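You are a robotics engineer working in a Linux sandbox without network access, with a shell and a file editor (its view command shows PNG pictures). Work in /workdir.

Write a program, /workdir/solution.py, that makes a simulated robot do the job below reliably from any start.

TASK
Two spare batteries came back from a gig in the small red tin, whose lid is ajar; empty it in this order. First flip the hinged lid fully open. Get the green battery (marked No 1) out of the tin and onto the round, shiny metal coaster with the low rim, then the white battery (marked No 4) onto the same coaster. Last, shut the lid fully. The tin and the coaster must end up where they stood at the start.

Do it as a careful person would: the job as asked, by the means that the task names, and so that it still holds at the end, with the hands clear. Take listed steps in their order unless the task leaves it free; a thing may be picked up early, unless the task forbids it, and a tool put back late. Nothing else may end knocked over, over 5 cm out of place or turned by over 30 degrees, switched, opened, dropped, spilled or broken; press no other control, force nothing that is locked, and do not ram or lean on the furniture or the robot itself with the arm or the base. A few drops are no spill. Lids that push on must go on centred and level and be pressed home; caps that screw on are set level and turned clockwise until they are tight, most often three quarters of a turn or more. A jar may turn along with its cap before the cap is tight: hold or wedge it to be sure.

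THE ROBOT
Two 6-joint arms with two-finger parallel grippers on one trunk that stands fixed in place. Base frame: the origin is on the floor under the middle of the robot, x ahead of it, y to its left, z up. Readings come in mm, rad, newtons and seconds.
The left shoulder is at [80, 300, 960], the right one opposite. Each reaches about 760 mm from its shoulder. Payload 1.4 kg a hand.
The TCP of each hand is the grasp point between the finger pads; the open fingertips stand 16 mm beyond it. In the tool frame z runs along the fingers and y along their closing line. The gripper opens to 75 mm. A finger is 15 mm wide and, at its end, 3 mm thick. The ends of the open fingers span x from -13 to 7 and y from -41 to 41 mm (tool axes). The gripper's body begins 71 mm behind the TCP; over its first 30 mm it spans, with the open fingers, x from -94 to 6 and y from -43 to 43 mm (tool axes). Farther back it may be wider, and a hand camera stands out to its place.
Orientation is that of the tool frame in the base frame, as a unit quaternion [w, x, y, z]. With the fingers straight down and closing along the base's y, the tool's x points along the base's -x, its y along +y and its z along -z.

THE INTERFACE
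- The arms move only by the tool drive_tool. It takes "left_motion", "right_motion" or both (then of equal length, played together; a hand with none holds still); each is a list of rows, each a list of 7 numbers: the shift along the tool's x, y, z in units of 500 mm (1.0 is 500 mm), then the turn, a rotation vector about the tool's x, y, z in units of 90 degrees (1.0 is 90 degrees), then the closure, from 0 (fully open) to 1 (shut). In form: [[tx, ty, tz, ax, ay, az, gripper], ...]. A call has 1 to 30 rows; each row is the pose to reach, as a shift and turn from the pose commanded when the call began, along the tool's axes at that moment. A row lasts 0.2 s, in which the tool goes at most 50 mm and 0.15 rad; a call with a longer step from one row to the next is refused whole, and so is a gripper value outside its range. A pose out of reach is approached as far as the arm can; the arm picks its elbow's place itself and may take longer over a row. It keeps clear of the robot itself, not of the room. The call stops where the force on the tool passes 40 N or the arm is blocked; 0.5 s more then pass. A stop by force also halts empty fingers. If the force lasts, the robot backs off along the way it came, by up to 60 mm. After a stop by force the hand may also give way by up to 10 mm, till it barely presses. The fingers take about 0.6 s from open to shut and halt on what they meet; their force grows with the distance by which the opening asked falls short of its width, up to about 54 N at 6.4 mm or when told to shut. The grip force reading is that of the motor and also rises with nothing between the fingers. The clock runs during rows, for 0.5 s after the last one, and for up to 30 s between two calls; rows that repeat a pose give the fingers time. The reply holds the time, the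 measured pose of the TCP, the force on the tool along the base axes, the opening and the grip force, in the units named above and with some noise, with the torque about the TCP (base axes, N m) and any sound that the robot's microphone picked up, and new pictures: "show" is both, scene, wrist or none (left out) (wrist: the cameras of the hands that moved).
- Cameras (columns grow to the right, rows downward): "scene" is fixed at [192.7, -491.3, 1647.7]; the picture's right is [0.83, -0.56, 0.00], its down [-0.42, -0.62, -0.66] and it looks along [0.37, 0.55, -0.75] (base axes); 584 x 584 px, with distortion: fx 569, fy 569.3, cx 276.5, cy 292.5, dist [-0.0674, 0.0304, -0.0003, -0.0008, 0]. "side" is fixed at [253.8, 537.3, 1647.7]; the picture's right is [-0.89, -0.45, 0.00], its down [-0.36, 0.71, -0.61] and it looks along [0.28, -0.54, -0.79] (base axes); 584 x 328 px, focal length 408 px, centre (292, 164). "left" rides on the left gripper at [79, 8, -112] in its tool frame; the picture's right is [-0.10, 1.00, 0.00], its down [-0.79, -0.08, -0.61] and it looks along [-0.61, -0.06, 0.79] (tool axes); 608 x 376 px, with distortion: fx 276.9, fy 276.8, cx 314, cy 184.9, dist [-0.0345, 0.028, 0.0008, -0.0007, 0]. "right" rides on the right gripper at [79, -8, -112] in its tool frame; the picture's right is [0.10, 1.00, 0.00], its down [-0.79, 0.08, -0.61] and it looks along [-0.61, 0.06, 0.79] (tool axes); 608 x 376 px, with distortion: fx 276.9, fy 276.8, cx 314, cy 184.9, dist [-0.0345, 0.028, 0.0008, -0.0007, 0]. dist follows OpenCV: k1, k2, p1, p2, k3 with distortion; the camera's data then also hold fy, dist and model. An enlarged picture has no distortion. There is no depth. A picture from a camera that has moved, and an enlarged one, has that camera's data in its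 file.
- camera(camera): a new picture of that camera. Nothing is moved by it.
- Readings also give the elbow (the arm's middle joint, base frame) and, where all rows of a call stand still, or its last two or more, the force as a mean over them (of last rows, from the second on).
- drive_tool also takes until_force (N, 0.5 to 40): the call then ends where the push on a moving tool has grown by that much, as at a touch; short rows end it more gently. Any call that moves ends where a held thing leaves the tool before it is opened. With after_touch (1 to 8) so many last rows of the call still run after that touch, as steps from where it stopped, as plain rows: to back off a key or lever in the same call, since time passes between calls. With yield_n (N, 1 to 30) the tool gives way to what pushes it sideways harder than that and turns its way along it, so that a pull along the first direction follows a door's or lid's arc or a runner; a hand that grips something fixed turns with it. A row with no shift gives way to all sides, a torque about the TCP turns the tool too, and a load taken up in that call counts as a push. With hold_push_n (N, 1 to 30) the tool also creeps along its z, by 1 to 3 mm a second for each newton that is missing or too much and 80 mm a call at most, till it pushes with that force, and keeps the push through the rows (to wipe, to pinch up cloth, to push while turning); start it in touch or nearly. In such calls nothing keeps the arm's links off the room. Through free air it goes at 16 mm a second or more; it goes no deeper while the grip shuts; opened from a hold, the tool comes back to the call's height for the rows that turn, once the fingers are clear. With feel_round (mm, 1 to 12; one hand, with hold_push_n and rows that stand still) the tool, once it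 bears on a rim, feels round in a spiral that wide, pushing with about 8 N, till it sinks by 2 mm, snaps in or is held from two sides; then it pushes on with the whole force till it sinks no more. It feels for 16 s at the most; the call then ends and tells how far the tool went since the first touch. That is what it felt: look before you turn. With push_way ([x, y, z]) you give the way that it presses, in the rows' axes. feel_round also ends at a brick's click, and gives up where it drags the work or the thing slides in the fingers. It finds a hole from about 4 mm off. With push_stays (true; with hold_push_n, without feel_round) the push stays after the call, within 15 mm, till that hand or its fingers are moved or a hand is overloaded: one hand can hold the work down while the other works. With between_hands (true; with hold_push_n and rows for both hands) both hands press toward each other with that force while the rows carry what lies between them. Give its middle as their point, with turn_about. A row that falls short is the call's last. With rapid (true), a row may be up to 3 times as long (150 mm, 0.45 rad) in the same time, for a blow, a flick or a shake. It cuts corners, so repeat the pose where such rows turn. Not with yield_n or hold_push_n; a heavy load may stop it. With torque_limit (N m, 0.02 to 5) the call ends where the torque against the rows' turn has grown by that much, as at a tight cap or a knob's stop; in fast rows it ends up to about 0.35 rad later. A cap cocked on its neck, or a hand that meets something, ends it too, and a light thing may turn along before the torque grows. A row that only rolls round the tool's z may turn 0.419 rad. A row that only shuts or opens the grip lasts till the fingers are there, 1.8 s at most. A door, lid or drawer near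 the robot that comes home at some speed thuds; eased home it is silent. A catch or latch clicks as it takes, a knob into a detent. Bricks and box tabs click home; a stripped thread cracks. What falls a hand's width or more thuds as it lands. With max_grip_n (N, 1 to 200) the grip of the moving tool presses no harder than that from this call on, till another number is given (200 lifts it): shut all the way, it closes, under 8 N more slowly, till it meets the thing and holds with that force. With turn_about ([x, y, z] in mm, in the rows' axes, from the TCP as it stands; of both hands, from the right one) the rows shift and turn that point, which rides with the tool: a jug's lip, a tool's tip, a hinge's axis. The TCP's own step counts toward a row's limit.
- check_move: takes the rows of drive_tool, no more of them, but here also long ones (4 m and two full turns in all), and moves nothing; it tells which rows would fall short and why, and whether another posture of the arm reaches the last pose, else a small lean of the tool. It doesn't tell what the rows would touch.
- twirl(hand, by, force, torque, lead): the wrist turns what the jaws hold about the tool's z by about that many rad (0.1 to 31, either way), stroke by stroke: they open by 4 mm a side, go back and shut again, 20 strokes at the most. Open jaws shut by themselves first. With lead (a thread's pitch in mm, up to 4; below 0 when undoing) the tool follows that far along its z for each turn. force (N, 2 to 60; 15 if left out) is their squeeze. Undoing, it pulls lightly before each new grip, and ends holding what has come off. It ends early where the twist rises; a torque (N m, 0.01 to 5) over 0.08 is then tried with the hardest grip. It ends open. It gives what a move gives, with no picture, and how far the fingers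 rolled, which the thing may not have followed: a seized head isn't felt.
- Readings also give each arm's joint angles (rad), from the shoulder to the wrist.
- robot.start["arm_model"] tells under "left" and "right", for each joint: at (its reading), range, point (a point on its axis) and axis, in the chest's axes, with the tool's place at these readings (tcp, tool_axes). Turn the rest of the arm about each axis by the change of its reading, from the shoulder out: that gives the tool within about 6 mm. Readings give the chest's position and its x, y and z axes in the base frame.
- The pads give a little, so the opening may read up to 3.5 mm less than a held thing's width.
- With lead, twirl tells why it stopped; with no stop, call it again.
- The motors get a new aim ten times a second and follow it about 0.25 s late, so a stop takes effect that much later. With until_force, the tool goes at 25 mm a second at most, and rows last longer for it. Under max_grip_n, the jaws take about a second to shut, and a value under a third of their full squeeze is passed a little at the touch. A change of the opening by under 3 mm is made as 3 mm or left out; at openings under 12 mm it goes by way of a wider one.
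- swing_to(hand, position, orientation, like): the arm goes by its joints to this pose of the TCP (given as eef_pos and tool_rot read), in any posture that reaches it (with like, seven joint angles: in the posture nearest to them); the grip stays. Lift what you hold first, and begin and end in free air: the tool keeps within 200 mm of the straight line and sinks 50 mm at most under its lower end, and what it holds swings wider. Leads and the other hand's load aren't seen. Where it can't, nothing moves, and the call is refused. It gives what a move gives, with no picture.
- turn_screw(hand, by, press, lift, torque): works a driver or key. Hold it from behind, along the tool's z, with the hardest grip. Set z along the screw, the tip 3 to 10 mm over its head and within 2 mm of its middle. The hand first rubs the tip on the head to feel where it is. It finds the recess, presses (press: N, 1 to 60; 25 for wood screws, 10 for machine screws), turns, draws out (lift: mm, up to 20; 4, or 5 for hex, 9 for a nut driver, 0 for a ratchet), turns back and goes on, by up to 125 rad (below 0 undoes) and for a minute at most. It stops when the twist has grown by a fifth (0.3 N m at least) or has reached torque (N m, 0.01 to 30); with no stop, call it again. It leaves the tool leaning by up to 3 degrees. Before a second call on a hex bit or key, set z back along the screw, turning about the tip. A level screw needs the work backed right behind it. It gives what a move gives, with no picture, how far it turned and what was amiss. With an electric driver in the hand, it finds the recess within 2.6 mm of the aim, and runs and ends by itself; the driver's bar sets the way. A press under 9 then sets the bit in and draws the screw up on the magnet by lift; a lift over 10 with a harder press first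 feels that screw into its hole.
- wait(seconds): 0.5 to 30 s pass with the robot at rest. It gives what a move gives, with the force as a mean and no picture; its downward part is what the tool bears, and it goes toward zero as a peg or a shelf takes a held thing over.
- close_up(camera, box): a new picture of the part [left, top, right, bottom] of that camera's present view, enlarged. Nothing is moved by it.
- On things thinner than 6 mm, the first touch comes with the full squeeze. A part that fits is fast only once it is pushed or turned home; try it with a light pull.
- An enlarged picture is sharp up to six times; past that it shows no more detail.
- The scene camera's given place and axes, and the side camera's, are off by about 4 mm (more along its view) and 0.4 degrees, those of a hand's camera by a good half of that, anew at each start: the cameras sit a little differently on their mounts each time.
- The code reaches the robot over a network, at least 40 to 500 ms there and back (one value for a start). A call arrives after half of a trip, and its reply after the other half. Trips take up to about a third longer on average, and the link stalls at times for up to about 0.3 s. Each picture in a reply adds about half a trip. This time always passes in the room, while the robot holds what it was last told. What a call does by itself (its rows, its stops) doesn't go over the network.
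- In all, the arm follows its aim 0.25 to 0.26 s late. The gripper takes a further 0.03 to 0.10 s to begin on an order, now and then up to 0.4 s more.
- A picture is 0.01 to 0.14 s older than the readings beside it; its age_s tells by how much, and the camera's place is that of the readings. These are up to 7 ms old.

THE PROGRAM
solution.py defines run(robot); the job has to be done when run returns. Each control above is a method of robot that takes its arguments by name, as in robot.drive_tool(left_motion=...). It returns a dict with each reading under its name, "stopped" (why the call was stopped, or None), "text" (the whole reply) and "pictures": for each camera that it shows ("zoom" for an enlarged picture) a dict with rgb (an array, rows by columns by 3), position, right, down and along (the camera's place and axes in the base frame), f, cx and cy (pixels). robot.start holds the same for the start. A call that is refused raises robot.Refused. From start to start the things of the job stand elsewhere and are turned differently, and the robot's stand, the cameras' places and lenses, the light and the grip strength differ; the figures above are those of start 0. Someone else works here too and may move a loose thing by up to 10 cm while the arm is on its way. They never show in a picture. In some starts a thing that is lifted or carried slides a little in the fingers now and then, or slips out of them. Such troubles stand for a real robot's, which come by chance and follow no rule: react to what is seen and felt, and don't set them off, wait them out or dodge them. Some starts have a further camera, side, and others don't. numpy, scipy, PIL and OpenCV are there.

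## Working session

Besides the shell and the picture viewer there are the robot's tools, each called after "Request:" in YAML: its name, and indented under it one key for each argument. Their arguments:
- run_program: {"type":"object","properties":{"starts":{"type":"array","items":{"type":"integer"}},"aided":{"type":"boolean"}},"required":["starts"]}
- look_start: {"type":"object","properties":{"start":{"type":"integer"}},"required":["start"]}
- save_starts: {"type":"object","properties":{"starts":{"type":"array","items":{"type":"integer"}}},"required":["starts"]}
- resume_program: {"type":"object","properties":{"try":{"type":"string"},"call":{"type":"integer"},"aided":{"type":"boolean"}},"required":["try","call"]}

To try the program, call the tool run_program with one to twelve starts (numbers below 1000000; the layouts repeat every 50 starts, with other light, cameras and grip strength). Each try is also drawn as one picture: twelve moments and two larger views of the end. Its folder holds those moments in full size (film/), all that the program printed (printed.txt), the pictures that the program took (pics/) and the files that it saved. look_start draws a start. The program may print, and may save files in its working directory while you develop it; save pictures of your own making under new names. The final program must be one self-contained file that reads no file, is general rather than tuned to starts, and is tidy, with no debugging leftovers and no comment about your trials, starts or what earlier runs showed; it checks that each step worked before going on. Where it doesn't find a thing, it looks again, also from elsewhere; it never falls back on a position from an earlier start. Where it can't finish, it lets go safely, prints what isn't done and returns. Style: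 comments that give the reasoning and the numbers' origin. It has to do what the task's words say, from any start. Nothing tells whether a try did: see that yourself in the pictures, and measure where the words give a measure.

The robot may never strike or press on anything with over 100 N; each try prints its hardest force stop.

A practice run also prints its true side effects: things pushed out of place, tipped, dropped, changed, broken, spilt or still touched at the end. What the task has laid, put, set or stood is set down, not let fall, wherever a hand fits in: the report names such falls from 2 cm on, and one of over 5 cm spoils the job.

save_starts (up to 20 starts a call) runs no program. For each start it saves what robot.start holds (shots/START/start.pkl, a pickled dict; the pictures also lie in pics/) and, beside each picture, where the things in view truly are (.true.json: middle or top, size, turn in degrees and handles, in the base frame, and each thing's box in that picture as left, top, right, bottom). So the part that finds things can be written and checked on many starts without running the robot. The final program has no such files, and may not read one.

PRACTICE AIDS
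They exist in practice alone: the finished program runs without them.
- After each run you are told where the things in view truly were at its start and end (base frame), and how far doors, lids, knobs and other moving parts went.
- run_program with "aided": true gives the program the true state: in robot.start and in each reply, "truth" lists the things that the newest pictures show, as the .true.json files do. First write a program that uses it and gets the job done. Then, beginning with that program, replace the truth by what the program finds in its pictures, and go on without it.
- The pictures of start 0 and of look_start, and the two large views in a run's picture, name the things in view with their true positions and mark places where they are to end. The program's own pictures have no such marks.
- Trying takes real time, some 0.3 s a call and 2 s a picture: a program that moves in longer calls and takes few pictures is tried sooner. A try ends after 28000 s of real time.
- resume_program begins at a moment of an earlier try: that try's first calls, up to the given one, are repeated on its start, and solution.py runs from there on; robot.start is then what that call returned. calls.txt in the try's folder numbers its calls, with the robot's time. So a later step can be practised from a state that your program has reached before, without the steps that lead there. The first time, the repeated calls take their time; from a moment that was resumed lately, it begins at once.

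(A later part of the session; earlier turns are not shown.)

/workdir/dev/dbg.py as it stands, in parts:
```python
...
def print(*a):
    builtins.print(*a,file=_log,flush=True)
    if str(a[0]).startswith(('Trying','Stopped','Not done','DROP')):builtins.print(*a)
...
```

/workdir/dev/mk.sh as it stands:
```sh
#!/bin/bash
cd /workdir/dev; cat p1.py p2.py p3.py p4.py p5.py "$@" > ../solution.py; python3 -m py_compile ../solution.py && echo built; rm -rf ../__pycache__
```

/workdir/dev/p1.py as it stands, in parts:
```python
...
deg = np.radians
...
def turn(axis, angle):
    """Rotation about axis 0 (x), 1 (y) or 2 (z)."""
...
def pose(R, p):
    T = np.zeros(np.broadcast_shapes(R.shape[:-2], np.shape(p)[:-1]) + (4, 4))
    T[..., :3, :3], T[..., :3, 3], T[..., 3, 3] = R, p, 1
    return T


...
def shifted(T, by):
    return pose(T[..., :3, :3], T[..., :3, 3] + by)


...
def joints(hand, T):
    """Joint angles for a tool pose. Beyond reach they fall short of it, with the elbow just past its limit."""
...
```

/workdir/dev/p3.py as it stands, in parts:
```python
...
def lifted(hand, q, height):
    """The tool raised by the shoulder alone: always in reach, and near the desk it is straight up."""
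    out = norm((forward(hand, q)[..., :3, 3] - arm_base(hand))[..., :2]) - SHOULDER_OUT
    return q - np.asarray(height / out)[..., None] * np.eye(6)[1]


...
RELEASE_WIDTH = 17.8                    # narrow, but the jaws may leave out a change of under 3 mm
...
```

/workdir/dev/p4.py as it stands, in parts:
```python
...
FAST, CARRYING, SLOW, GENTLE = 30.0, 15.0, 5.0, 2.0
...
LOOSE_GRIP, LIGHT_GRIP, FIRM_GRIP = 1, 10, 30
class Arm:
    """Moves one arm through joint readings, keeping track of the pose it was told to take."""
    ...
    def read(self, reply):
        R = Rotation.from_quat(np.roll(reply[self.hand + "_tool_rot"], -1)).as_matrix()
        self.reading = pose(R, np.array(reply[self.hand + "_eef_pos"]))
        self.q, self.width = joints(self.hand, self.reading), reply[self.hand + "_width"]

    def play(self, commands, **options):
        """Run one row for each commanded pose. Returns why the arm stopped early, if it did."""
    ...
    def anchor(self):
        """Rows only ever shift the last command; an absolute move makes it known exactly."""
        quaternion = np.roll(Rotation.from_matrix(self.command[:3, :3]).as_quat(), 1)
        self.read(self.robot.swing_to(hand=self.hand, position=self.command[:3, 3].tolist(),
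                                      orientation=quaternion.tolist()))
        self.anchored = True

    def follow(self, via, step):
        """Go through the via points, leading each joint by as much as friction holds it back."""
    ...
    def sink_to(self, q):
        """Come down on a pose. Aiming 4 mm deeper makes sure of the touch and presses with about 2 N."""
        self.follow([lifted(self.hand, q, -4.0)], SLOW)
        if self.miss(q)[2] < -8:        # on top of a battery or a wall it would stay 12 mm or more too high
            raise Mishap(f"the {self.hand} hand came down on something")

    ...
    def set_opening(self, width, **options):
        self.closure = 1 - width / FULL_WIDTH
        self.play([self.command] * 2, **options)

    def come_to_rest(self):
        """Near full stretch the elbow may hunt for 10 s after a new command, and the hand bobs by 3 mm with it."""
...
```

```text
truly, at the end (base frame, mm): pick tin lid middle [567.0, 97.0, 954.0], turned to -0.0 degrees (shut 0.0, open 115.0); rechargeable battery middle [724.0, -72.0, 948.0], turned -36.0 degrees; metal coaster middle [734.0, -53.0, 937.0], turned 117.0 degrees; rechargeable battery middle [711.0, -45.0, 948.0], turned -45.0 degrees; clear key middle [570.0, 369.0, 946.0], slid to -0.0 (shut 0.0, open 2.0); keypad full stop key middle [570.0, 388.0, 946.0], slid to -0.0 (shut 0.0, open 2.0); keypad zero key middle [570.0, 416.0, 946.0], slid to -0.0 (shut 0.0, open 2.0); keypad enter key middle [590.0, 369.0, 947.0], slid to -0.0 (shut 0.0, open 2.0); keypad three key middle [590.0, 388.0, 947.0], slid to -0.0 (shut 0.0, open 2.0); keypad two key middle [590.0, 406.0, 947.0], slid to -0.0 (shut 0.0, open 2.0); right arrow key middle [570.0, 449.0, 946.0], slid to -0.0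 (shut 0.0, open 2.0); keypad equals key middle [611.0, 369.0, 948.0], slid to -0.0 (shut 0.0, open 2.0); keypad one key middle [590.0, 425.0, 947.0], slid to -0.0 (shut 0.0, open 2.0); keypad six key middle [611.0, 388.0, 948.0], slid to -0.0 (shut 0.0, open 2.0); down arrow key middle [570.0, 468.0, 946.0], slid to -0.0 (shut 0.0, open 2.0); keypad five key middle [611.0, 406.0, 948.0], slid to -0.0 (shut 0.0, open 2.0)
truly, parts that move: pick tin lid turns from 0 (shut) to 115 (open) degrees: 29.6 at the start, -0 to 114.2 on the way, -0 at the end; clear key slides from 0 (shut) to 2 (open) mm: -0 at the start, -0 to -0 on the way, -0 at the end; keypad full stop key slides from 0 (shut) to 2 (open) mm: -0 at the start, -0 to -0 on the way, -0 at the end; keypad zero key slides from 0 (shut) to 2 (open) mm: -0 at the start, -0 to -0 on the way, -0 at the end; keypad enter key slides from 0 (shut) to 2 (open) mm: -0 at the start, -0 to -0 on the way, -0 at the end; keypad three key slides from 0 (shut) to 2 (open) mm: -0 at the start, -0 to -0 on the way, -0 at the end; right arrow key slides from 0 (shut) to 2 (open) mm: -0 at the start, -0 to -0 on the way, -0 at the end; keypad two key slides from 0 (shut) to 2 (open) mm: -0 at the start, -0 to -0 on the way, -0 at the end
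Done: find the tin and the coaster
Done: open the lid
Done: lay the green battery on the coaster
Done: lay the white battery on the coaster
Done: shut the lid
Done: see that both batteries still lie on the coaster
```

```bash
cd /workdir/dev; cat > exp4.py <<'E'

def run(robot):
    np.set_printoptions(suppress=True,linewidth=250,precision=1)
    arm=Arm(robot,'right');arm.raised=True;arm.closure=1.0
    arm.anchor()
    T0=pose(Rotation.from_quat(np.roll([0.494,-0.53,0.679,-0.12],-1)).as_matrix(),np.array([733.9,-55.6,939.5]))
    out=turn(2,0.389)[:,0];back=-turn(2,deg(54))[:,0]
    rng=np.random.default_rng(0)
    def st():
        r=robot.wait(seconds=0.5);arm.read(r);return np.array([arm.reading[2,3],1000*r['right_joint angles'][3]])
    for variant in ('air','reading','press'):
      for b in (0,5):
        Z=[];E=[];Z0=[];T=[]
        for n in range(7):
            q=joints('right',shifted(T0,(b+rng.uniform(0,2))*back))
            try:
                arm.follow([lifted('right',q,15)],SLOW)
                arm.set_opening(13.8,max_grip_n=LOOSE_GRIP)
                if variant!='air':arm.sink_to(q)
                if variant=='reading':arm.play([arm.reading])
                arm.come_to_rest();a=st()
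                arm.set_opening(RELEASE_WIDTH);t=arm.reading[2,3]-a[0];c=st()
                Z.append(c[0]-a[0]);E.append(c[1]-a[1]);Z0.append(a[0]-940);T.append(t)
            except Mishap as m:print(m)
        print(variant,b,'e',a[1],'w',arm.width,'z0',np.array(Z0),'\n   dz at end of call',np.array(T),'later',np.array(Z),'de',np.array(E).round())
E
./mk.sh exp4.py
```

```text
built
```

Request:
resume_program:
  try: "060_start712"
  call: 109

```text
start 712: the program ran to its end; ended at 718 s after 355 calls; force stops 0; side effects: desk mat is still touched; picture: runs/071_start712/film.png
truly, at the start (base frame, mm): pick tin lid middle [621.0, 101.0, 971.0], turned to 29.6 degrees (shut 0.0, open 115.0); rechargeable battery middle [608.0, 110.0, 942.0], turned -90.0 degrees; metal coaster middle [752.0, -3.0, 937.0], turned 90.0 degrees; rechargeable battery middle [633.0, 90.0, 942.0], turned -90.0 degrees; clear key middle [620.0, 369.0, 946.0], slid to -0.0 (shut 0.0, open 2.0); keypad full stop key middle [620.0, 388.0, 946.0], slid to -0.0 (shut 0.0, open 2.0); keypad zero key middle [620.0, 416.0, 946.0], slid to -0.0 (shut 0.0, open 2.0); keypad enter key middle [640.0, 369.0, 947.0], slid to -0.0 (shut 0.0, open 2.0); keypad three key middle [640.0, 388.0, 947.0], slid to -0.0 (shut 0.0, open 2.0); keypad two key middle [640.0, 406.0, 947.0], slid to -0.0 (shut 0.0, open 2.0); right arrow key middle [620.0, 449.0, 946.0], slid to -0.0 (shut 0.0, open 2.0); keypad equals key middle [661.0, 369.0, 948.0], slid to -0.0 (shut 0.0, open 2.0); keypad one key middle [640.0, 425.0, 947.0], slid to -0.0 (shut 0.0, open 2.0); keypad six key middle [661.0, 388.0, 948.0], slid to -0.0 (shut 0.0, open 2.0); down arrow key middle [620.0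, 468.0, 946.0], slid to -0.0 (shut 0.0, open 2.0); keypad five key middle [661.0, 406.0, 948.0], slid to -0.0 (shut 0.0, open 2.0)
truly, at the end (base frame, mm): pick tin lid middle [650.0, 136.0, 986.0], turned to 115.0 degrees (shut 0.0, open 115.0); rechargeable battery middle [779.0, -93.0, 940.0], turned 118.0 degrees; metal coaster middle [753.0, -1.0, 937.0], turned 91.0 degrees; rechargeable battery middle [633.0, 89.0, 942.0], turned -90.0 degrees; desk mat middle [682.0, 113.0, 932.0], turned -90.0 degrees; pick tin middle [620.0, 100.0, 943.0], turned -40.0 degrees; speaker key middle [904.0, -138.0, 973.0], slid to -0.0 (shut 0.0, open 2.0); desk middle [873.0, 84.0, 889.0], slid to 0.1 (shut 0.0, open 170.0); small speaker middle [928.0, -140.0, 965.0], turned -94.0 degrees; earbud case middle [886.0, -194.0, 1058.0], turned -90.0 degrees; clear key middle [620.0, 369.0, 946.0], slid to -0.0 (shut 0.0, open 2.0); mouse pad middle [685.0, -301.0, 934.0], turned -90.0 degrees; keypad full stop key middle [620.0, 388.0, 946.0], slid to -0.0 (shut 0.0, open 2.0); earbud case lid middle [888.0, -188.0, 1098.0], turned to -0.0 degrees (shut 0.0, open 95.0); keypad enter key middle [641.0, 369.0, 947.0], slid to -0.0 (shut 0.0, open 2.0); keypad zero key middle [620.0, 416.0, 946.0], slid to -0.0 (shut 0.0, open 2.0)
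truly, parts that move: pick tin lid turns from 0 (shut) to 115 (open) degrees: 29.6 at the start, 29.6 to 115 on the way, 115 at the end; clear key slides from 0 (shut) to 2 (open) mm: -0 at the start, -0 to -0 on the way, -0 at the end; keypad full stop key slides from 0 (shut) to 2 (open) mm: -0 at the start, -0 to -0 on the way, -0 at the end; keypad zero key slides from 0 (shut) to 2 (open) mm: -0 at the start, -0 to -0 on the way, -0 at the end; keypad enter key slides from 0 (shut) to 2 (open) mm: -0 at the start, -0 to -0 on the way, -0 at the end; keypad three key slides from 0 (shut) to 2 (open) mm: -0 at the start, -0 to -0 on the way, -0 at the end; keypad two key slides from 0 (shut) to 2 (open) mm: -0 at the start, -0 to -0 on the way, -0 at the end; right arrow key slides from 0 (shut) to 2 (open) mm: -0 at the start, -0 to -0 on the way, -0 at the end
air 0 e 483.0 w 17.5 z0 [13.5 18.4  7.4 16.8 13.2 13.4 13.9] 
   dz at end of call [ 1.   0.2 -0.1  0.   0.  -0.4 -7.2] later [ 0.9  0.2 -0.1  0.1 -0.1 -0.4 -7. ] de [-38.   1.  30.  12.   6.  19.  35.]
air 5 e 606.0 w 17.5 z0 [10.7 11.2 10.7  8.3 14.  10.7 11.8] 
   dz at end of call [ 0.2  0.  -0.8 -0.3  0.2  0.1  0.1] later [ 0.2  0.  -0.8 -0.3  0.2  0.3  0.1] de [  5.  -2. -10.  -2. -16.  -7.  -6.]
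reading 0 e 517.0 w 17.5 z0 [-1.  -0.8 -1.7  0.4 -0.2 -0.7 -1. ] 
   dz at end of call [1.5 1.1 2.1 0.1 0.6 1.2 2.3] later [1.4 1.1 2.  0.1 0.6 1.2 2.3] de [  2.   0.   2.   2.  12. -16. -20.]
reading 5 e 620.0 w 17.5 z0 [ 0.3  2.5 -1.  -1.3  1.2  0.5 -1. ] 
   dz at end of call [ 0.   0.   0.5  5.1 -0.7  0.   2.5] later [ 0.   0.   0.5  5.  -0.7  0.   2.5] de [  9.   0.  -3. -35.   5.   1. -18.]
press 0 e 522.0 w 18.2 z0 [-1.3 -1.4  0.2 -1.5 -1.2 -1.9 -1.4] 
   dz at end of call [ 1.1  1.  -0.1  1.4  1.3  2.   8. ] later [ 1.1  1.  -0.1  1.4  1.1  2.1  1.6] de [ -4.   0.  18.  -3. -44. -29. -16.]
press 5 e 625.0 w 18.2 z0 [-2.1 -0.9  1.7  0.2 -1.8 -1.6  1.7] 
   dz at end of call [ 1.8  0.9 -0.2 -0.4  1.3  1.8 -1.8] later [ 1.8  0.7 -0.2 -0.4  1.4  1.7 -1.9] de [ -7.  18.  -4. -19. -21.   4.  -5.]
```

```bash
cd /workdir/dev && ./mk.sh && wc -l p*.py ../solution.py && cat p3*.py
```

```text
built
   403 p1.py
   412 p2.py
   417 p3.py
   121 p4.py
   487 p5.py
     8 peek.py
  1840 ../solution.py
  3688 total

# ----------------------------------------------------------------------------- planning
# Planners return true poses. Costs are in rough units: 1 is a slight drawback, 10 a risk.

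def joints_for(x, hand, T):
    """The joint readings at which the tool really is at T."""
    error = x[ERRORS[hand]]
    return joints(hand, inv(nudge(error[6:], arm_base(hand))) @ T) - error[:6]


def lifted(hand, q, height):
    """The tool raised by the shoulder alone: always in reach, and near the desk it is straight up."""
    out = norm((forward(hand, q)[..., :3, 3] - arm_base(hand))[..., :2]) - SHOULDER_OUT
    return q - np.asarray(height / out)[..., None] * np.eye(6)[1]


def bearing(hand, point):
    x, y = point[:2] - arm_base(hand)[:2]
    return np.arctan2(y, x)


def box_skin(box, step):
    """Points on a box's faces; a box thinner than a third of the step gets one layer."""
    axes = [np.linspace(a, b, int(np.ceil((b - a) / step)) + 1) if b - a > step / 3 else [(a + b) / 2]
            for a, b in box.T]
    points = np.stack(grid(*axes), 1)
    return points[np.any([np.isin(points[:, i], (axis[0], axis[-1])) for i, axis in enumerate(axes)], 0)]


TIN_WALLS = np.array([p for p in box_skin(TIN_BOX, 5.0) if (np.abs(p[:2]) == TIN_BOX[1, :2]).any()])
LID_SKIN = np.vstack([box_skin(box, 5.0) for box in LID_BOXES])


def lid_balls(x, angle):
    return with_radius(carry(tin_frame(x) @ lid_frame(angle), LID_SKIN), 0.6)


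def obstacles(x, batteries=(), with_lid=True):
    """The tin and the batteries as balls. The coaster counts as a raised part of the floor."""
    balls = [with_radius(carry(tin_frame(x), TIN_WALLS), 0.5)]
    return np.vstack(balls + [lid_balls(x, x[LID])] * with_lid + [battery.balls() for battery in batteries])


def headroom(x, T, balls, margin=0.0):
    """How high the lowest of some balls that ride on the tool is above what lies under it."""
    points = carry(T, balls[:, :3])
    return (points[..., 2] - balls[:, 3] - floor_under(x, points, margin)).min(-1)


def gap(hand, width, T, balls, held=None):
    """Least distance from the hand, and the battery that it holds, to the balls."""
    points = ((balls[:, :3] - T[..., None, :3, 3]) @ T[..., :3, :3]).astype(np.float32)
    distance = hand_distance(hand, width, points)
    if held:
        distance = np.minimum(distance, held.distance(points))
    return (distance - balls[:, 3]).min(-1)


def clearance(x, hand, width, T, balls, held=None):
    outline = np.vstack([finger_outline(width), bulk_outline(hand)] + ([held.balls()] if held else []))
    return np.minimum(gap(hand, width, T, balls, held), headroom(x, T, outline))


def squeeze(room, scale):
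    """The cost of having only this much room: 10 at none, and not allowed below that."""
    return np.where(room >= 0, 10 * np.exp(-np.maximum(room, 0) / scale), np.inf)


def strain(x, hand, T):
    """The cost of nearing a joint's limit, which leaves no room to correct the pose."""
    q = joints_for(x, hand, T)
    return 0.5 * squeeze(np.minimum(q - JOINT_LOW, JOINT_HIGH - q).min(-1), 0.12)


def cheapest(cost, slow_cost, most=600):
    """The least total and its index. The slow part is only worked out where it can matter."""
    order = np.argsort(cost)[:most]
    best = np.inf, 0
    for k in range(0, len(order), 40):
        index = order[k:k + 40]
        if cost[index[0]] >= best[0]:
            break
        total = cost[index] + slow_cost(index)
        best = min(best, (total.min(), index[total.argmin()]))
    return best


def fill_in(hand, via, step):
    """Joint angles along straight lines through the via points, one for each row of a move."""
    path = []
    for a, b in zip(via, via[1:]):
        T = forward(hand, np.linspace(a, b, 9))
        parts = inv(T[:-1]) @ T[1:]
        # 0.11 rad a row leaves room for corrections under the limit of 0.15.
        count = int(8 * max(norm(parts[:, :3, 3]).max() / step, norm(to_rotvec(parts[:, :3, :3])).max() / 0.11)) + 1
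        path += list(np.linspace(a, b, count + 1)[1:])


DROOP = 20.0        # a held battery may tilt in the fingers, which brings one end this much lower


def plan_route(x, hand, start, end, width, balls, held, room):
    """Via points for the lowest way that keeps `room` mm clear, or as much as its ends have."""
    best = -np.inf, None
    for rise, fall in sorted(itertools.product((0, 15, 35, 70, 120), repeat=2), key=sum):
        via = [start, lifted(hand, start, rise), lifted(hand, end, fall + DROOP * bool(held)), end]
        T = true_pose(x, hand, np.vstack([start, fill_in(hand, via, 10.0)]))
        free = clearance(x, hand, width, T, balls, held)
        need = np.minimum(*(free[k] - 1 + 0.25 * norm(T[:, :3, 3] - T[k, :3, 3]) for k in (0, -1)))
        best = max(best, ((free - np.minimum(need, room)).min(), via), key=lambda way: way[0])
        if best[0] >= 0:
            break
    return best[1]


def plan_look(x, hand, q, target, balls, room, shunned):
    """A pose from which the hand's camera sees the target well, past the fingers and the lid.

    The camera keeps away from the shunned places, from where looking has led nowhere before.
    """
    heading, lean, roll, distance = grid(deg(np.arange(-40, 41, 20)), deg(np.arange(0, 81, 10)),
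                                         deg(np.arange(-100, 101, 25)), [190, 230, 280, 350, 420])
    R = attitude(bearing(hand, target) + heading, lean, roll)
    mount = camera_mount(hand)
    # 18 degrees above the picture's middle: the fingers fill its lower half.
    sight = R @ (mount[:3, :3] @ [0, -np.sin(deg(18)), np.cos(deg(18))])
    eye = target - distance[:, None] * sight
    T = pose(R, eye - R @ mount[:3, 3])
    hidden = hits_box(tin_frame(x) @ lid_frame(x[LID]), LID_BOXES[0] * 1.2, target, -sight) & (x[LID] > deg(60))
    cost = (strain(x, hand, T) + 8 * (1 + sight[:, 2]) + distance / 80 + 10 * hidden
            + 0.4 * np.abs(joints_for(x, hand, T) - q).sum(1)
            + sum(4 * np.exp(-(norm(eye - place) / 50)**2) for place in shunned)
            + 0.1 * np.maximum(T[:, 0, 3] - target[0], 0))       # things stand at the back of the desk
    total, k = cheapest(cost + squeeze(headroom(x, T, finger_outline(FULL_WIDTH)) - room, 5),
                        lambda i: squeeze(clearance(x, hand, FULL_WIDTH, T[i], balls) - room, 5))
    return total, T[k]


def finger_skin():
    """Points on the last 40 mm of the shut fingers."""
    z, across, side = grid(np.arange(16, -25, -2.5), np.linspace(0, 1, 6), [-1, 1])
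    flare, thick = np.interp(z, FINGER_Z, FINGER_FLARE), np.interp(z, FINGER_Z, FINGER_THICK)
    return np.stack([FINGER_EDGE + across * (flare - FINGER_EDGE), side * thick, z], 1)


def plan_stroke(x, hand, batteries, goal):
    """Poses that turn the lid to the goal angle with the shut fingers: four to come, the stroke, four to go.

    The hand keeps its attitude while its tip follows one spot of the lid round the hinge.
    It comes and goes along its own axis: being tapered, the fingers touch nothing that way.
    """
    way = np.sign(goal - x[LID])                   # opening pushes from inside, shutting from outside
    angles = np.linspace(x[LID], goal, 2 + int(abs(goal - x[LID]) / deg(13)))
    lids = tin_frame(x) @ lid_frame(angles)
    # The spots lie at least 12 mm inside the lid's edges, so that the tip can't slip off.
    heading, lean, roll, along, lever = grid(deg(np.arange(-45, 46, 15)), deg(np.arange(10, 81, 10)),
                                             deg(np.arange(-100, 101, 25)), [-34, -17, 0, 17, 34], [44, 52])
    R = attitude(bearing(hand, x[TIN]) + heading, lean, roll)
    T = pose(R, carry(lids, np.stack([along, -lever, 0 * lever], 1)) - R @ FINGERTIP)
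    keep = np.isfinite(strain(x, hand, T[[0, -1]]).max(0)) & (headroom(x, T[[0, -1]], bulk_outline(hand)).min(0) > 0)
    T, along, lever = T[:, keep], along[keep], lever[keep]

    # Back each pose off along the lid's normal till the fingers just touch the lid.
    depth = np.zeros(T.shape[:2])
    for k, lid in enumerate(lids):
        skin = carry(inv(lid) @ T[k], finger_skin())
        for low, high in LID_BOXES:
            over = ((skin[..., :2] > low[:2] - 1.2) & (skin[..., :2] < high[:2] + 1.2)).all(-1)
            face = low[2] if way > 0 else high[2]
            depth[k] = np.maximum(depth[k], (over * way * (skin[..., 2] - face)).max(-1))
    push = way * lids[:, None, :3, 2]
    T = shifted(T, -depth[..., None] * push)
    stand_off = 4.0
    near = shifted(T, -stand_off * push)
    back = [pose(np.eye(3), [0, 0, -k]) for k in (15, 30, 50)]
    coming, going = ([near[k]] + [near[k] @ shift for shift in back] for k in (0, -1))
    path = np.array([*coming[::-1], *T, *going])
    fixed = obstacles(x, batteries, with_lid=False)

    def slow_cost(i):
        # Standing off should open a like gap; where it doesn't, the touch is a glancing one.
        loose = np.min([gap(hand, 0, near[k, i], lid_balls(x, angles[k])) for k in (0, len(angles) // 2, -1)], 0)
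        outside = np.minimum(*(gap(hand, 0, path[k, i], lid_balls(x, angles[k])) for k in (0, -1)))
        free = gap(hand, 0, path[[1, 2, 3, 4, 5, -6, -5], :][:, i], fixed).min(0)
        return squeeze(loose - 1, 2) + squeeze(free - 1, 3) + squeeze(outside - 6, 5)

    cost = (strain(x, hand, path).max(0) + squeeze(headroom(x, path, bulk_outline(hand)).min(0), 6)
            + 0.15 * depth.max(0) + 0.15 * depth[-1] + np.abs(along) / 40 + 60 / lever)
    total, k = cheapest(cost, slow_cost)
    return total, path[:, k] if np.isfinite(total) else None


def pushes(x, thing):
    """Pushes toward a thing's first place: direction, offset from its middle, length, the turn it gives, and cost.

    Pushed at one point the thing veers off in time, so a push is 40 mm at the most.
    """
    back, angle = way_back(x, thing), turn_back(x, thing)
    if not angle:                               # through the middle; it may go aslant, round the other thing
        straight, length = np.arctan2(back[1], back[0]), norm(back) / np.ceil(norm(back) / 40)
        return [(straight + slant, 0.0, length * np.cos(slant), 0.0, 8 * slant**2)
                for slant in deg([0, -25, 25, -50, 50])]
    # Square on a wall, 12 mm from its end. The tin turns like a thing that slides on its four corners.
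    directions, offsets = x[YAW] + deg([0, 90, 180, 270]), -np.sign(angle) * (TIN_BOX[1, [1, 0, 1, 0]] - 12)
    angles = -40 * offsets / (norm(TIN_BOX[1, :2])**2 + offsets**2)
    # Its middle goes about 30 mm. Away from the robot is worse, as it may get too far to be pushed back.
    astray = 30 * turn(2, directions)[:, :, 0] - back
    costs = (norm(astray) + np.maximum(astray[:, 0], 0)) / 10 - 20 * np.abs(angles)
    return list(zip(directions, offsets, [40.0] * 4, angles, costs))


def plan_shove(x, hand, thing, batteries):
    """The cost, poses and turn of sliding the coaster or the shut tin toward its first place with the shut fingers.

    The poses are: behind the thing, touching it, and at the end of the push.
    """
    rim = with_radius(coaster_centre(x) + np.vstack([circle(COASTER_RADIUS, z, 72) for z in (4, COASTER_TOP)]), 0.0)
    own, other = (obstacles(x), rim) if thing == "tin" else (rim, obstacles(x))
    riding = np.vstack([own] + [cell.balls() for cell in batteries if place_of(x, cell.centre) == thing])
    other = np.vstack([other] + [cell.balls() for cell in batteries if place_of(x, cell.centre) != thing])
    centre = frame_of(x, thing)[:3, 3]
    heading, lean, roll = grid(deg(np.arange(-60, 61, 15)), deg(np.arange(0, 65, 8)), deg(np.arange(-100, 101, 20)))
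    R = attitude(bearing(hand, centre) + heading, lean, roll)
    tips = (R @ FINGERTIP) * [1, 1, 0] + (R[:, 2] @ finger_skin().T).min(1)[:, None] * UP      # they slide on the mat

    def plan(direction, offset, length, angle, drawback):
        line = turn(2, direction)
        way, aim = line[:, 0], centre + offset * line[:, 1]
        along, across, _ = ((own[:, :3] - aim) @ line).T
        spot, flanks = own[(np.abs(across) < 4) & (along < 0)], own[np.abs(across) > 14]
        T = pose(R, aim - 85 * way - tips)
        for _ in range(10):                     # close in till the fingers touch the spot
            T = shifted(T, gap(hand, 0, T, spot)[:, None] * way)
        path = np.array([shifted(T, by * way) for by in (-8, 0, length)])

        def slow_cost(i):
            coming = gap(hand, 0, descent(x, hand, path[0, i]), riding).min(0)
            free = gap(hand, 0, path[:, i], other).min(0)
            touch = np.minimum(gap(hand, 0, T[i], flanks), gap(hand, 0, T[i], riding) + 3)
            return squeeze(coming - 2, 2) + squeeze(free - 2, 4) + 0.3 * squeeze(touch, 1)

        passing = np.vstack([own[:, :2] + part * length * way[:2] for part in (0.5, 1)])
        room = cdist(passing, other[:, :2]).min() - other[:, 3].max()
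        cost = (strain(x, hand, path).max(0) + squeeze(headroom(x, T, bulk_outline(hand)), 4)
                + drawback + squeeze(room - 3, 3))
        total, k = cheapest(cost, slow_cost)
        return total, path[:, k], angle

    return min(itertools.starmap(plan, pushes(x, thing)), key=lambda planned: planned[0])


PAD = np.array([0.0, 0.0, 10.0])        # the middle of the fingers' contact with a lying battery
RELEASE_WIDTH = 17.8                    # narrow, but the jaws may leave out a change of under 3 mm
BACKING_WIDTH = 27.0                    # the hand strays by up to 5 mm as it backs off along a battery
SLIGHT_OVERHANG = 2.0                   # an end that sticks out no more than this is left so
HOVER = 30.0                            # clears the tin's wall by 12 mm
PLAIN_BATTERY = Battery(np.zeros(3), np.eye(3)[0])      # a battery in its own frame


class Grip:
    """A way to hold a lying battery: the fingers lean out along it, with their tips on the floor.

    The battery's middle sticks out by `offset` beyond the fingers, which adds to the reach.
    """

    def __init__(self, hand, lean, offset):
        R = attitude(0.0, lean)
        self.hand = hand
        # The tool's pose in the battery's frame, and the battery in the tool's.
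        self.pose = pose(R, [-offset - R[0] @ PAD, 0, -CELL_RADIUS - R[2] @ [FINGER_EDGE, 0, FINGERTIP[2]]])
        self.battery = PLAIN_BATTERY.moved(inv(self.pose))
        # How far the fingers reach forward past the battery's near end.
        self.overlap = CELL_HALF + carry(self.pose, NOSE)[0, 0]
        # Moderate leans leave the camera most room and view; central grips hold best.
        self.cost = abs(lean - deg(30)) / deg(25) + (offset / 15)**2


GRIPS = [Grip(*entry) for entry in itertools.product(SIDE, deg([15, 25, 35, 43, 50]), (-15, -8, 0, 9, 15, 21))]


def descent(x, hand, T):
    """The poses that the tool passes on its way down to T."""
    return true_pose(x, hand, np.array([lifted(hand, joints_for(x, hand, T), rise) for rise in (0, 8, 18, HOVER)]))


def plan_pick(x, grip, battery, others):
    """The cost, tool pose and opening for taking a battery with a given grip."""
    hand, pad = grip.hand, carry(grip.pose, PAD[None])[0, 0]
    # A hand that is askew or a little aside still works: closing brings the battery into line. The more
    # askew it is, the nearer to the middle it has to grip, or one finger would pass the battery's end.
    skews = deg([7, 14, 22, 32, 43, 55])
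    skews = skews[abs(pad) + 33 * skews < CELL_HALF + 9.5]
    end, skew, aside, width = grid([-1, 1], np.r_[0, skews, -skews], [0, -1.5, 1.5, -3, 3], [20.0, 24, 32, 40, 48])
    axis = end[:, None] * battery.axis
    R = turn(2, np.arctan2(axis[:, 1], axis[:, 0]) + skew)
    T = pose(R, battery.centre + pad * (axis - R[:, :, 0]) + aside[:, None] * R[:, :, 1]) @ grip.pose
    fixed = obstacles(x)

    def slow_cost(i):
        coming = gap(hand, width[i, None], descent(x, hand, T[i]), fixed).min(0)
        # The fingers have to stay clear as they shut, too, or they might have the tin's wall between them.
        shutting = [gap(hand, between, T[i], fixed) for between in (CELL_RADIUS + width[i, None] / 2, 2 * CELL_RADIUS)]
        cost = squeeze(np.min([coming, *shutting], 0), 3)
        # Swinging into line, the battery may shove the light tin aside by a few mm.
        cost += 0.5 * squeeze(gap(hand, 2 * CELL_RADIUS, T[i], fixed, grip.battery) + 6, 2)
        # What counts is that the tips get past the batteries' widest part. They roll aside, so 2 mm of overlap can do.
        for cell in (battery, *others):
            cost += 2 * squeeze(gap(hand, width[i, None], shifted(T[i], 5 * UP), cell.balls()) + 2, 1.5)
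        return cost

    cost = (grip.cost + strain(x, hand, T) + squeeze(headroom(x, T, bulk_outline(hand)), 4)
            + 12 * np.abs(skew) + np.abs(aside) / 4 + (width - 20) / 100)
    total, k = cheapest(np.where(width * np.cos(skew) > 2 * CELL_RADIUS, cost, np.inf), slow_cost)
    return total, T[k], width[k]


def overhang(x, frames):
    """How far the near end of a battery with this frame sticks out over the coaster's edge."""
    return norm(frames[..., :2, 3] - CELL_HALF * frames[..., :2, 0] - x[COASTER]) - COASTER_RADIUS


def plan_release(x, grip, spots, spot_cost, others):
    """The cost and tool pose for laying a held battery on one of the spots (battery frames).

    Upright, the hand's camera meets the desk before the arm is at full stretch. Twisting the
    hand about the battery adds up to 70 mm of reach, but then the lower fingertip props the
    battery up, and let go it rolls till the upper fingertip stops it. Beyond about 25 degrees
    that one is too high, unless the fingers stay outside the coaster's edge and can go lower.
    """
    twists = deg([0, 12, 20, 26, 31, 35, 40, 45, 50])
    k, twist, slope = grid(np.arange(len(spots)), np.r_[twists, -twists[1:]], deg([0, -3, -6]))
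    hand, T = grip.hand, spots[k] @ pose(turn(1, slope) @ turn(0, twist), np.zeros(3)) @ grip.pose
    keep = np.isfinite(strain(x, hand, T))
    T, k, twist, slope = T[keep], k[keep], twist[keep], slope[keep]
    # The ends of the fingers; the coaster's edge may be 2.5 mm nearer to them than it seems.
    ends = finger_slices(RELEASE_WIDTH)[:, -1]
    tips = np.linspace(ends[:, :2], ends[:, 2:], 6, axis=1).reshape(2, -1, 3)
    resting = -headroom(x, T, grip.battery.balls())
    propped = np.maximum(-headroom(x, T, with_radius(tips.reshape(-1, 3), 0.0), 2.5) - resting, 0)
    roll_way = (propped * np.tan(twist))[:, None] * spots[k, :3, 1]
    T = shifted(T, (resting + propped)[:, None] * UP - roll_way)
    upper_tip = np.maximum(*(carry(T, tip)[..., 2].min(1) for tip in tips)) - floor_under(x, spots[k, :3, 3])
    upper_tip += np.minimum(propped, 2.5)       # a finger that opens against the floor kicks the hand up
    widest = np.where(overhang(x, spots[k]) > SLIGHT_OVERHANG, BACKING_WIDTH, RELEASE_WIDTH)
    fixed = obstacles(x)

    def slow_cost(i):
        cost = squeeze(gap(hand, RELEASE_WIDTH, descent(x, hand, T[i]), fixed, grip.battery).min(0), 3)
        for other in others:
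            cost += squeeze(gap(hand, widest[i, None], T[i], other.balls()), 2)
        return cost

    cost = (spot_cost[k] + strain(x, hand, T) + 0.5 * squeeze(headroom(x, T, bulk_outline(hand)), 4)
            + 6 * twist**2 + 0.7 * propped + squeeze(2 * CELL_RADIUS - 2 - upper_tip, 1.5) + 18 * np.abs(slope))
    total, best = cheapest(cost, slow_cost)
    return total, T[best] if np.isfinite(total) else None


def coaster_spots(x, grip, others):
    """Places on the coaster and their costs. The first battery takes the far side, to leave room."""
    others = [other for other in others if on_coaster(x, other.centre)]
    aside = np.array([0, 6, 11, 15, 19, 22] if others else [4, 8, 12])
    askew, along, across = grid(deg(np.arange(-48, 49, 8)), [0, -6, -12, -17, -26, -29, -32, -35],
                                np.union1d(aside, -aside))
    R = turn(2, bearing(grip.hand, x[COASTER]) + askew)
    middle = coaster_centre(x) + (COASTER_TOP + CELL_RADIUS) * UP
    spots = pose(R, middle + along[:, None] * R[:, :, 0] + across[:, None] * R[:, :, 1])
    # An end that sticks out over the edge takes a push, for which the fingers have to get behind it.
    cost = np.minimum(0.25 * squeeze(1 - overhang(x, spots), 4), grip.overlap**2 / 60)
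    cost += squeeze(COASTER_RADIUS - 6 - np.hypot(along, across), 2.5)      # or the battery would tip
    if others:
        lane = np.outer(np.linspace(4 - CELL_HALF, CELL_HALF + 10, 15), [1, 0, 0])      # with room for that push
        apart = others[0].distance(carry(spots, lane)).min(1) - CELL_RADIUS
        cost += (across / 18)**2 + squeeze(apart - 3, 3)
    else:
        # Near the edge it is let go from a twisted hand, and may roll 25 mm further toward that side.
        cost += np.abs(np.where(along < -20, 4, 12) - np.abs(across)) / 3 + np.where(across * askew > 0, np.inf, 0)
    return spots[np.isfinite(cost)], cost[np.isfinite(cost)]


def relay_spots(x, taker, others):
    """Places on the bare mat near the tin and the coaster where a grip can take over, and their costs."""
    ahead, aside, yaw = grid(np.arange(-120, 41, 20), np.arange(-225, 226, 25), deg(np.arange(-45, 46, 15)))
    places = (x[TIN] + x[COASTER]) / 2 + np.stack([ahead, aside], 1)
    lying = [other.centre[:2] for other in others if place_of(x, other.centre) == "mat"]
    things = np.array([x[TIN], x[COASTER], x[FIRST_COASTER], *lying])
    apart = norm(places - things[:, None])
    # 90 mm leaves 10 mm past the tin's corner. The mat is only known to be there, and free, close to the
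    # things on it: the desk may end right in front of them.
    keep = (apart.min(0) > 90) & (apart[:3].min(0) < 140) & (places[:, 0] > (things[:3, 0] - [45, 15, 15]).min())
    spots = pose(turn(2, yaw), np.column_stack([places, np.full(len(yaw), x[DESK] + CELL_RADIUS)]))[keep]
    takeover = spots @ taker.pose
    cost = 2 * strain(x, taker.hand, takeover) + squeeze(gap(taker.hand, 32, takeover, obstacles(x)) - 5, 12)
    cost += apart[:2, keep].sum(0) / 150
    best = np.argsort(cost)[:80]
    return spots[best], cost[best]


def plan_carry(x, battery, others):
    """The grip to take a battery with, and the one to lay it on the coaster with.

    They differ where no one grip suits both ends; the battery then changes grips on the mat.
    Both are None where it can't be done.
    """
    picks = np.array([plan_pick(x, grip, battery, others)[0] for grip in GRIPS])
    releases = np.array([plan_release(x, grip, *coaster_spots(x, grip, others), others)[0] for grip in GRIPS])
    direct, taker = (picks + releases).argmin(), (releases + [grip.cost for grip in GRIPS]).argmin()
    # A battery that already lies on the mat is only laid there again if nothing else will do.
    detour = 1000 if place_of(x, battery.centre) == "mat" else 6
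    if picks[direct] + releases[direct] < picks.min() + releases[taker] + detour:
        return GRIPS[direct], GRIPS[direct]
    if not np.isfinite(picks.min() + releases[taker]):
        return None, None
    spots = relay_spots(x, GRIPS[taker], others)
    giver = min(np.argsort(picks)[:8], key=lambda k: picks[k] + plan_release(x, GRIPS[k], *spots, others)[0])
    return GRIPS[giver], GRIPS[taker]
```

```bash
cd /workdir/dev && cat p4*.py
```

```text
# ------------------------------------------------------------------------------ one arm

# How far friction keeps each moving joint behind its command, as fitted to the readings.
PLAY = deg([0.17, 0.75, 0.4, 0.2, 0.4, 0.25])
# mm a row: in free air, with a battery, near things, and where a jolt would set a battery rolling.
FAST, CARRYING, SLOW, GENTLE = 30.0, 15.0, 5.0, 2.0
# N; a battery weighs 0.25 N and its can is steel. Told to hold with 1 N, the jaws keep about 6 N by their own friction.
LOOSE_GRIP, LIGHT_GRIP, FIRM_GRIP = 1, 10, 30


class Arm:
    """Moves one arm through joint readings, keeping track of the pose it was told to take."""

    def __init__(self, robot, hand):
        self.robot, self.hand = robot, hand
        self.mount = camera_mount(hand)
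        self.closure, self.held = 0.0, None
        self.raised = self.anchored = self.calibrated = False
        self.read(robot.start)
        self.command = self.reading
        # Parked over the place where it starts, which is known to be free, and 130 mm above the desk.
        place = self.reading[:3, 3]
        self.home = joints(hand, pose(attitude(bearing(hand, place), deg(25)), [place[0] + 30, place[1], 1060]))

    def read(self, reply):
        R = Rotation.from_quat(np.roll(reply[self.hand + "_tool_rot"], -1)).as_matrix()
        self.reading = pose(R, np.array(reply[self.hand + "_eef_pos"]))
        self.q, self.width = joints(self.hand, self.reading), reply[self.hand + "_width"]

    def play(self, commands, **options):
        """Run one row for each commanded pose. Returns why the arm stopped early, if it did."""
        for first in range(0, len(commands), 25):       # 25 rows stay under half a turn
            part = np.array(commands[first:first + 25])
            steps = inv(self.command) @ part
            rows = np.column_stack([steps[:, :3, 3] / 500, to_rotvec(steps[:, :3, :3]) / (np.pi / 2),
                                    np.full(len(part), self.closure)])
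            reply = self.robot.drive_tool(**{self.hand + "_motion": rows.tolist()}, **options)
            self.read(reply)
            if reply["stopped"]:
                # A stop resets the command, but as the hand then gives way, it is only known to about 10 mm.
                self.command, self.anchored = self.reading, False
                return reply["stopped"]
            self.command = part[-1]
        return None

    def anchor(self):
        """Rows only ever shift the last command; an absolute move makes it known exactly."""
        quaternion = np.roll(Rotation.from_matrix(self.command[:3, :3]).as_quat(), 1)
        self.read(self.robot.swing_to(hand=self.hand, position=self.command[:3, 3].tolist(),
                                      orientation=quaternion.tolist()))
        self.anchored = True

    def follow(self, via, step):
        """Go through the via points, leading each joint by as much as friction holds it back."""
        told = joints(self.hand, self.command)
        lead = np.clip(told - self.q, -deg(1.5), deg(1.5))
        path, last = [told], self.q
        for q in fill_in(self.hand, [self.q, *via], step):
            # A joint at rest keeps the lead that was measured; one that moves takes up its play.
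            lead = lead + np.minimum(np.abs(q - last) / PLAY, 1) * (np.sign(q - last) * PLAY - lead)
            # Asked for more than the joints can do, the arm would lose track of its command.
            path.append(np.clip(q + lead, JOINT_LOW - 0.04, JOINT_HIGH + 0.04))
            last = q
        path = [told, *fill_in(self.hand, path, 1.4 * step)]
        # Ease into the end, so that the arm has come to rest when it is read.
        ending = [path[-1] + rest * (path[-2] - path[-1]) for rest in (0.4, 0.1, 0, 0)]
        stopped = self.play(forward(self.hand, np.array(path[1:-1] + ending)))
        if stopped:
            raise Mishap(f"the {self.hand} arm {stopped}")

    def miss(self, q):
        """What is still lacking from the tool's place to that of the readings q."""
        return forward(self.hand, q)[:3, 3] - self.reading[:3, 3]

    def settle(self, q, height_tolerance):
        """Correct to 1.2 mm sideways. The shoulder sticks and slips, so height can't be had as exactly."""
        for _ in range(3):
            if norm(self.miss(q) / [1.2, 1.2, height_tolerance]) > 1:
                self.follow([q], SLOW)

    def sink_to(self, q):
        """Come down on a pose. Aiming 4 mm deeper makes sure of the touch and presses with about 2 N."""
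        self.follow([lifted(self.hand, q, -4.0)], SLOW)
        if self.miss(q)[2] < -8:        # on top of a battery or a wall it would stay 12 mm or more too high
            raise Mishap(f"the {self.hand} hand came down on something")

    def holds_battery(self):
        """The pads give by up to 3.5 mm."""
        return self.closure == 1 and 2 * CELL_RADIUS - 4 < self.width < 2 * CELL_RADIUS + 1.5

    def set_opening(self, width, **options):
        self.closure = 1 - width / FULL_WIDTH
        self.play([self.command] * 2, **options)

    def come_to_rest(self):
        """Near full stretch the elbow may hunt for 10 s after a new command, and the hand bobs by 3 mm with it."""
        last = np.inf
        for _ in range(15):
            angles = np.array(self.robot.wait(seconds=0.5)[self.hand + "_joint angles"])
            if np.abs(angles - last).max() < 0.005:     # they are read in steps of 0.002 rad
                return
            last = angles

    def let_go(self):
        """Free a loosely held battery without a jolt. Out of a hard squeeze the jaws would kick the hand up."""
        self.play([self.reading])               # once it no longer presses, friction keeps the arm where it is
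        self.come_to_rest()
        self.set_opening(RELEASE_WIDTH)
        if self.width < RELEASE_WIDTH - 2:
            self.set_opening(RELEASE_WIDTH + 2, max_grip_n=LIGHT_GRIP)
        self.robot.wait(seconds=1.0)            # for the battery to come to rest between the fingers

    def rise_to_home(self):
        """The hands may start below the desk's edge, so straight up comes first."""
        start = self.command
        heights = np.arange(0, 1000 - start[2, 3], 20.0)
        self.play([shifted(start, height * UP) for height in heights])
        self.raised = True
        self.follow([self.home], FAST)
        self.anchor()
```

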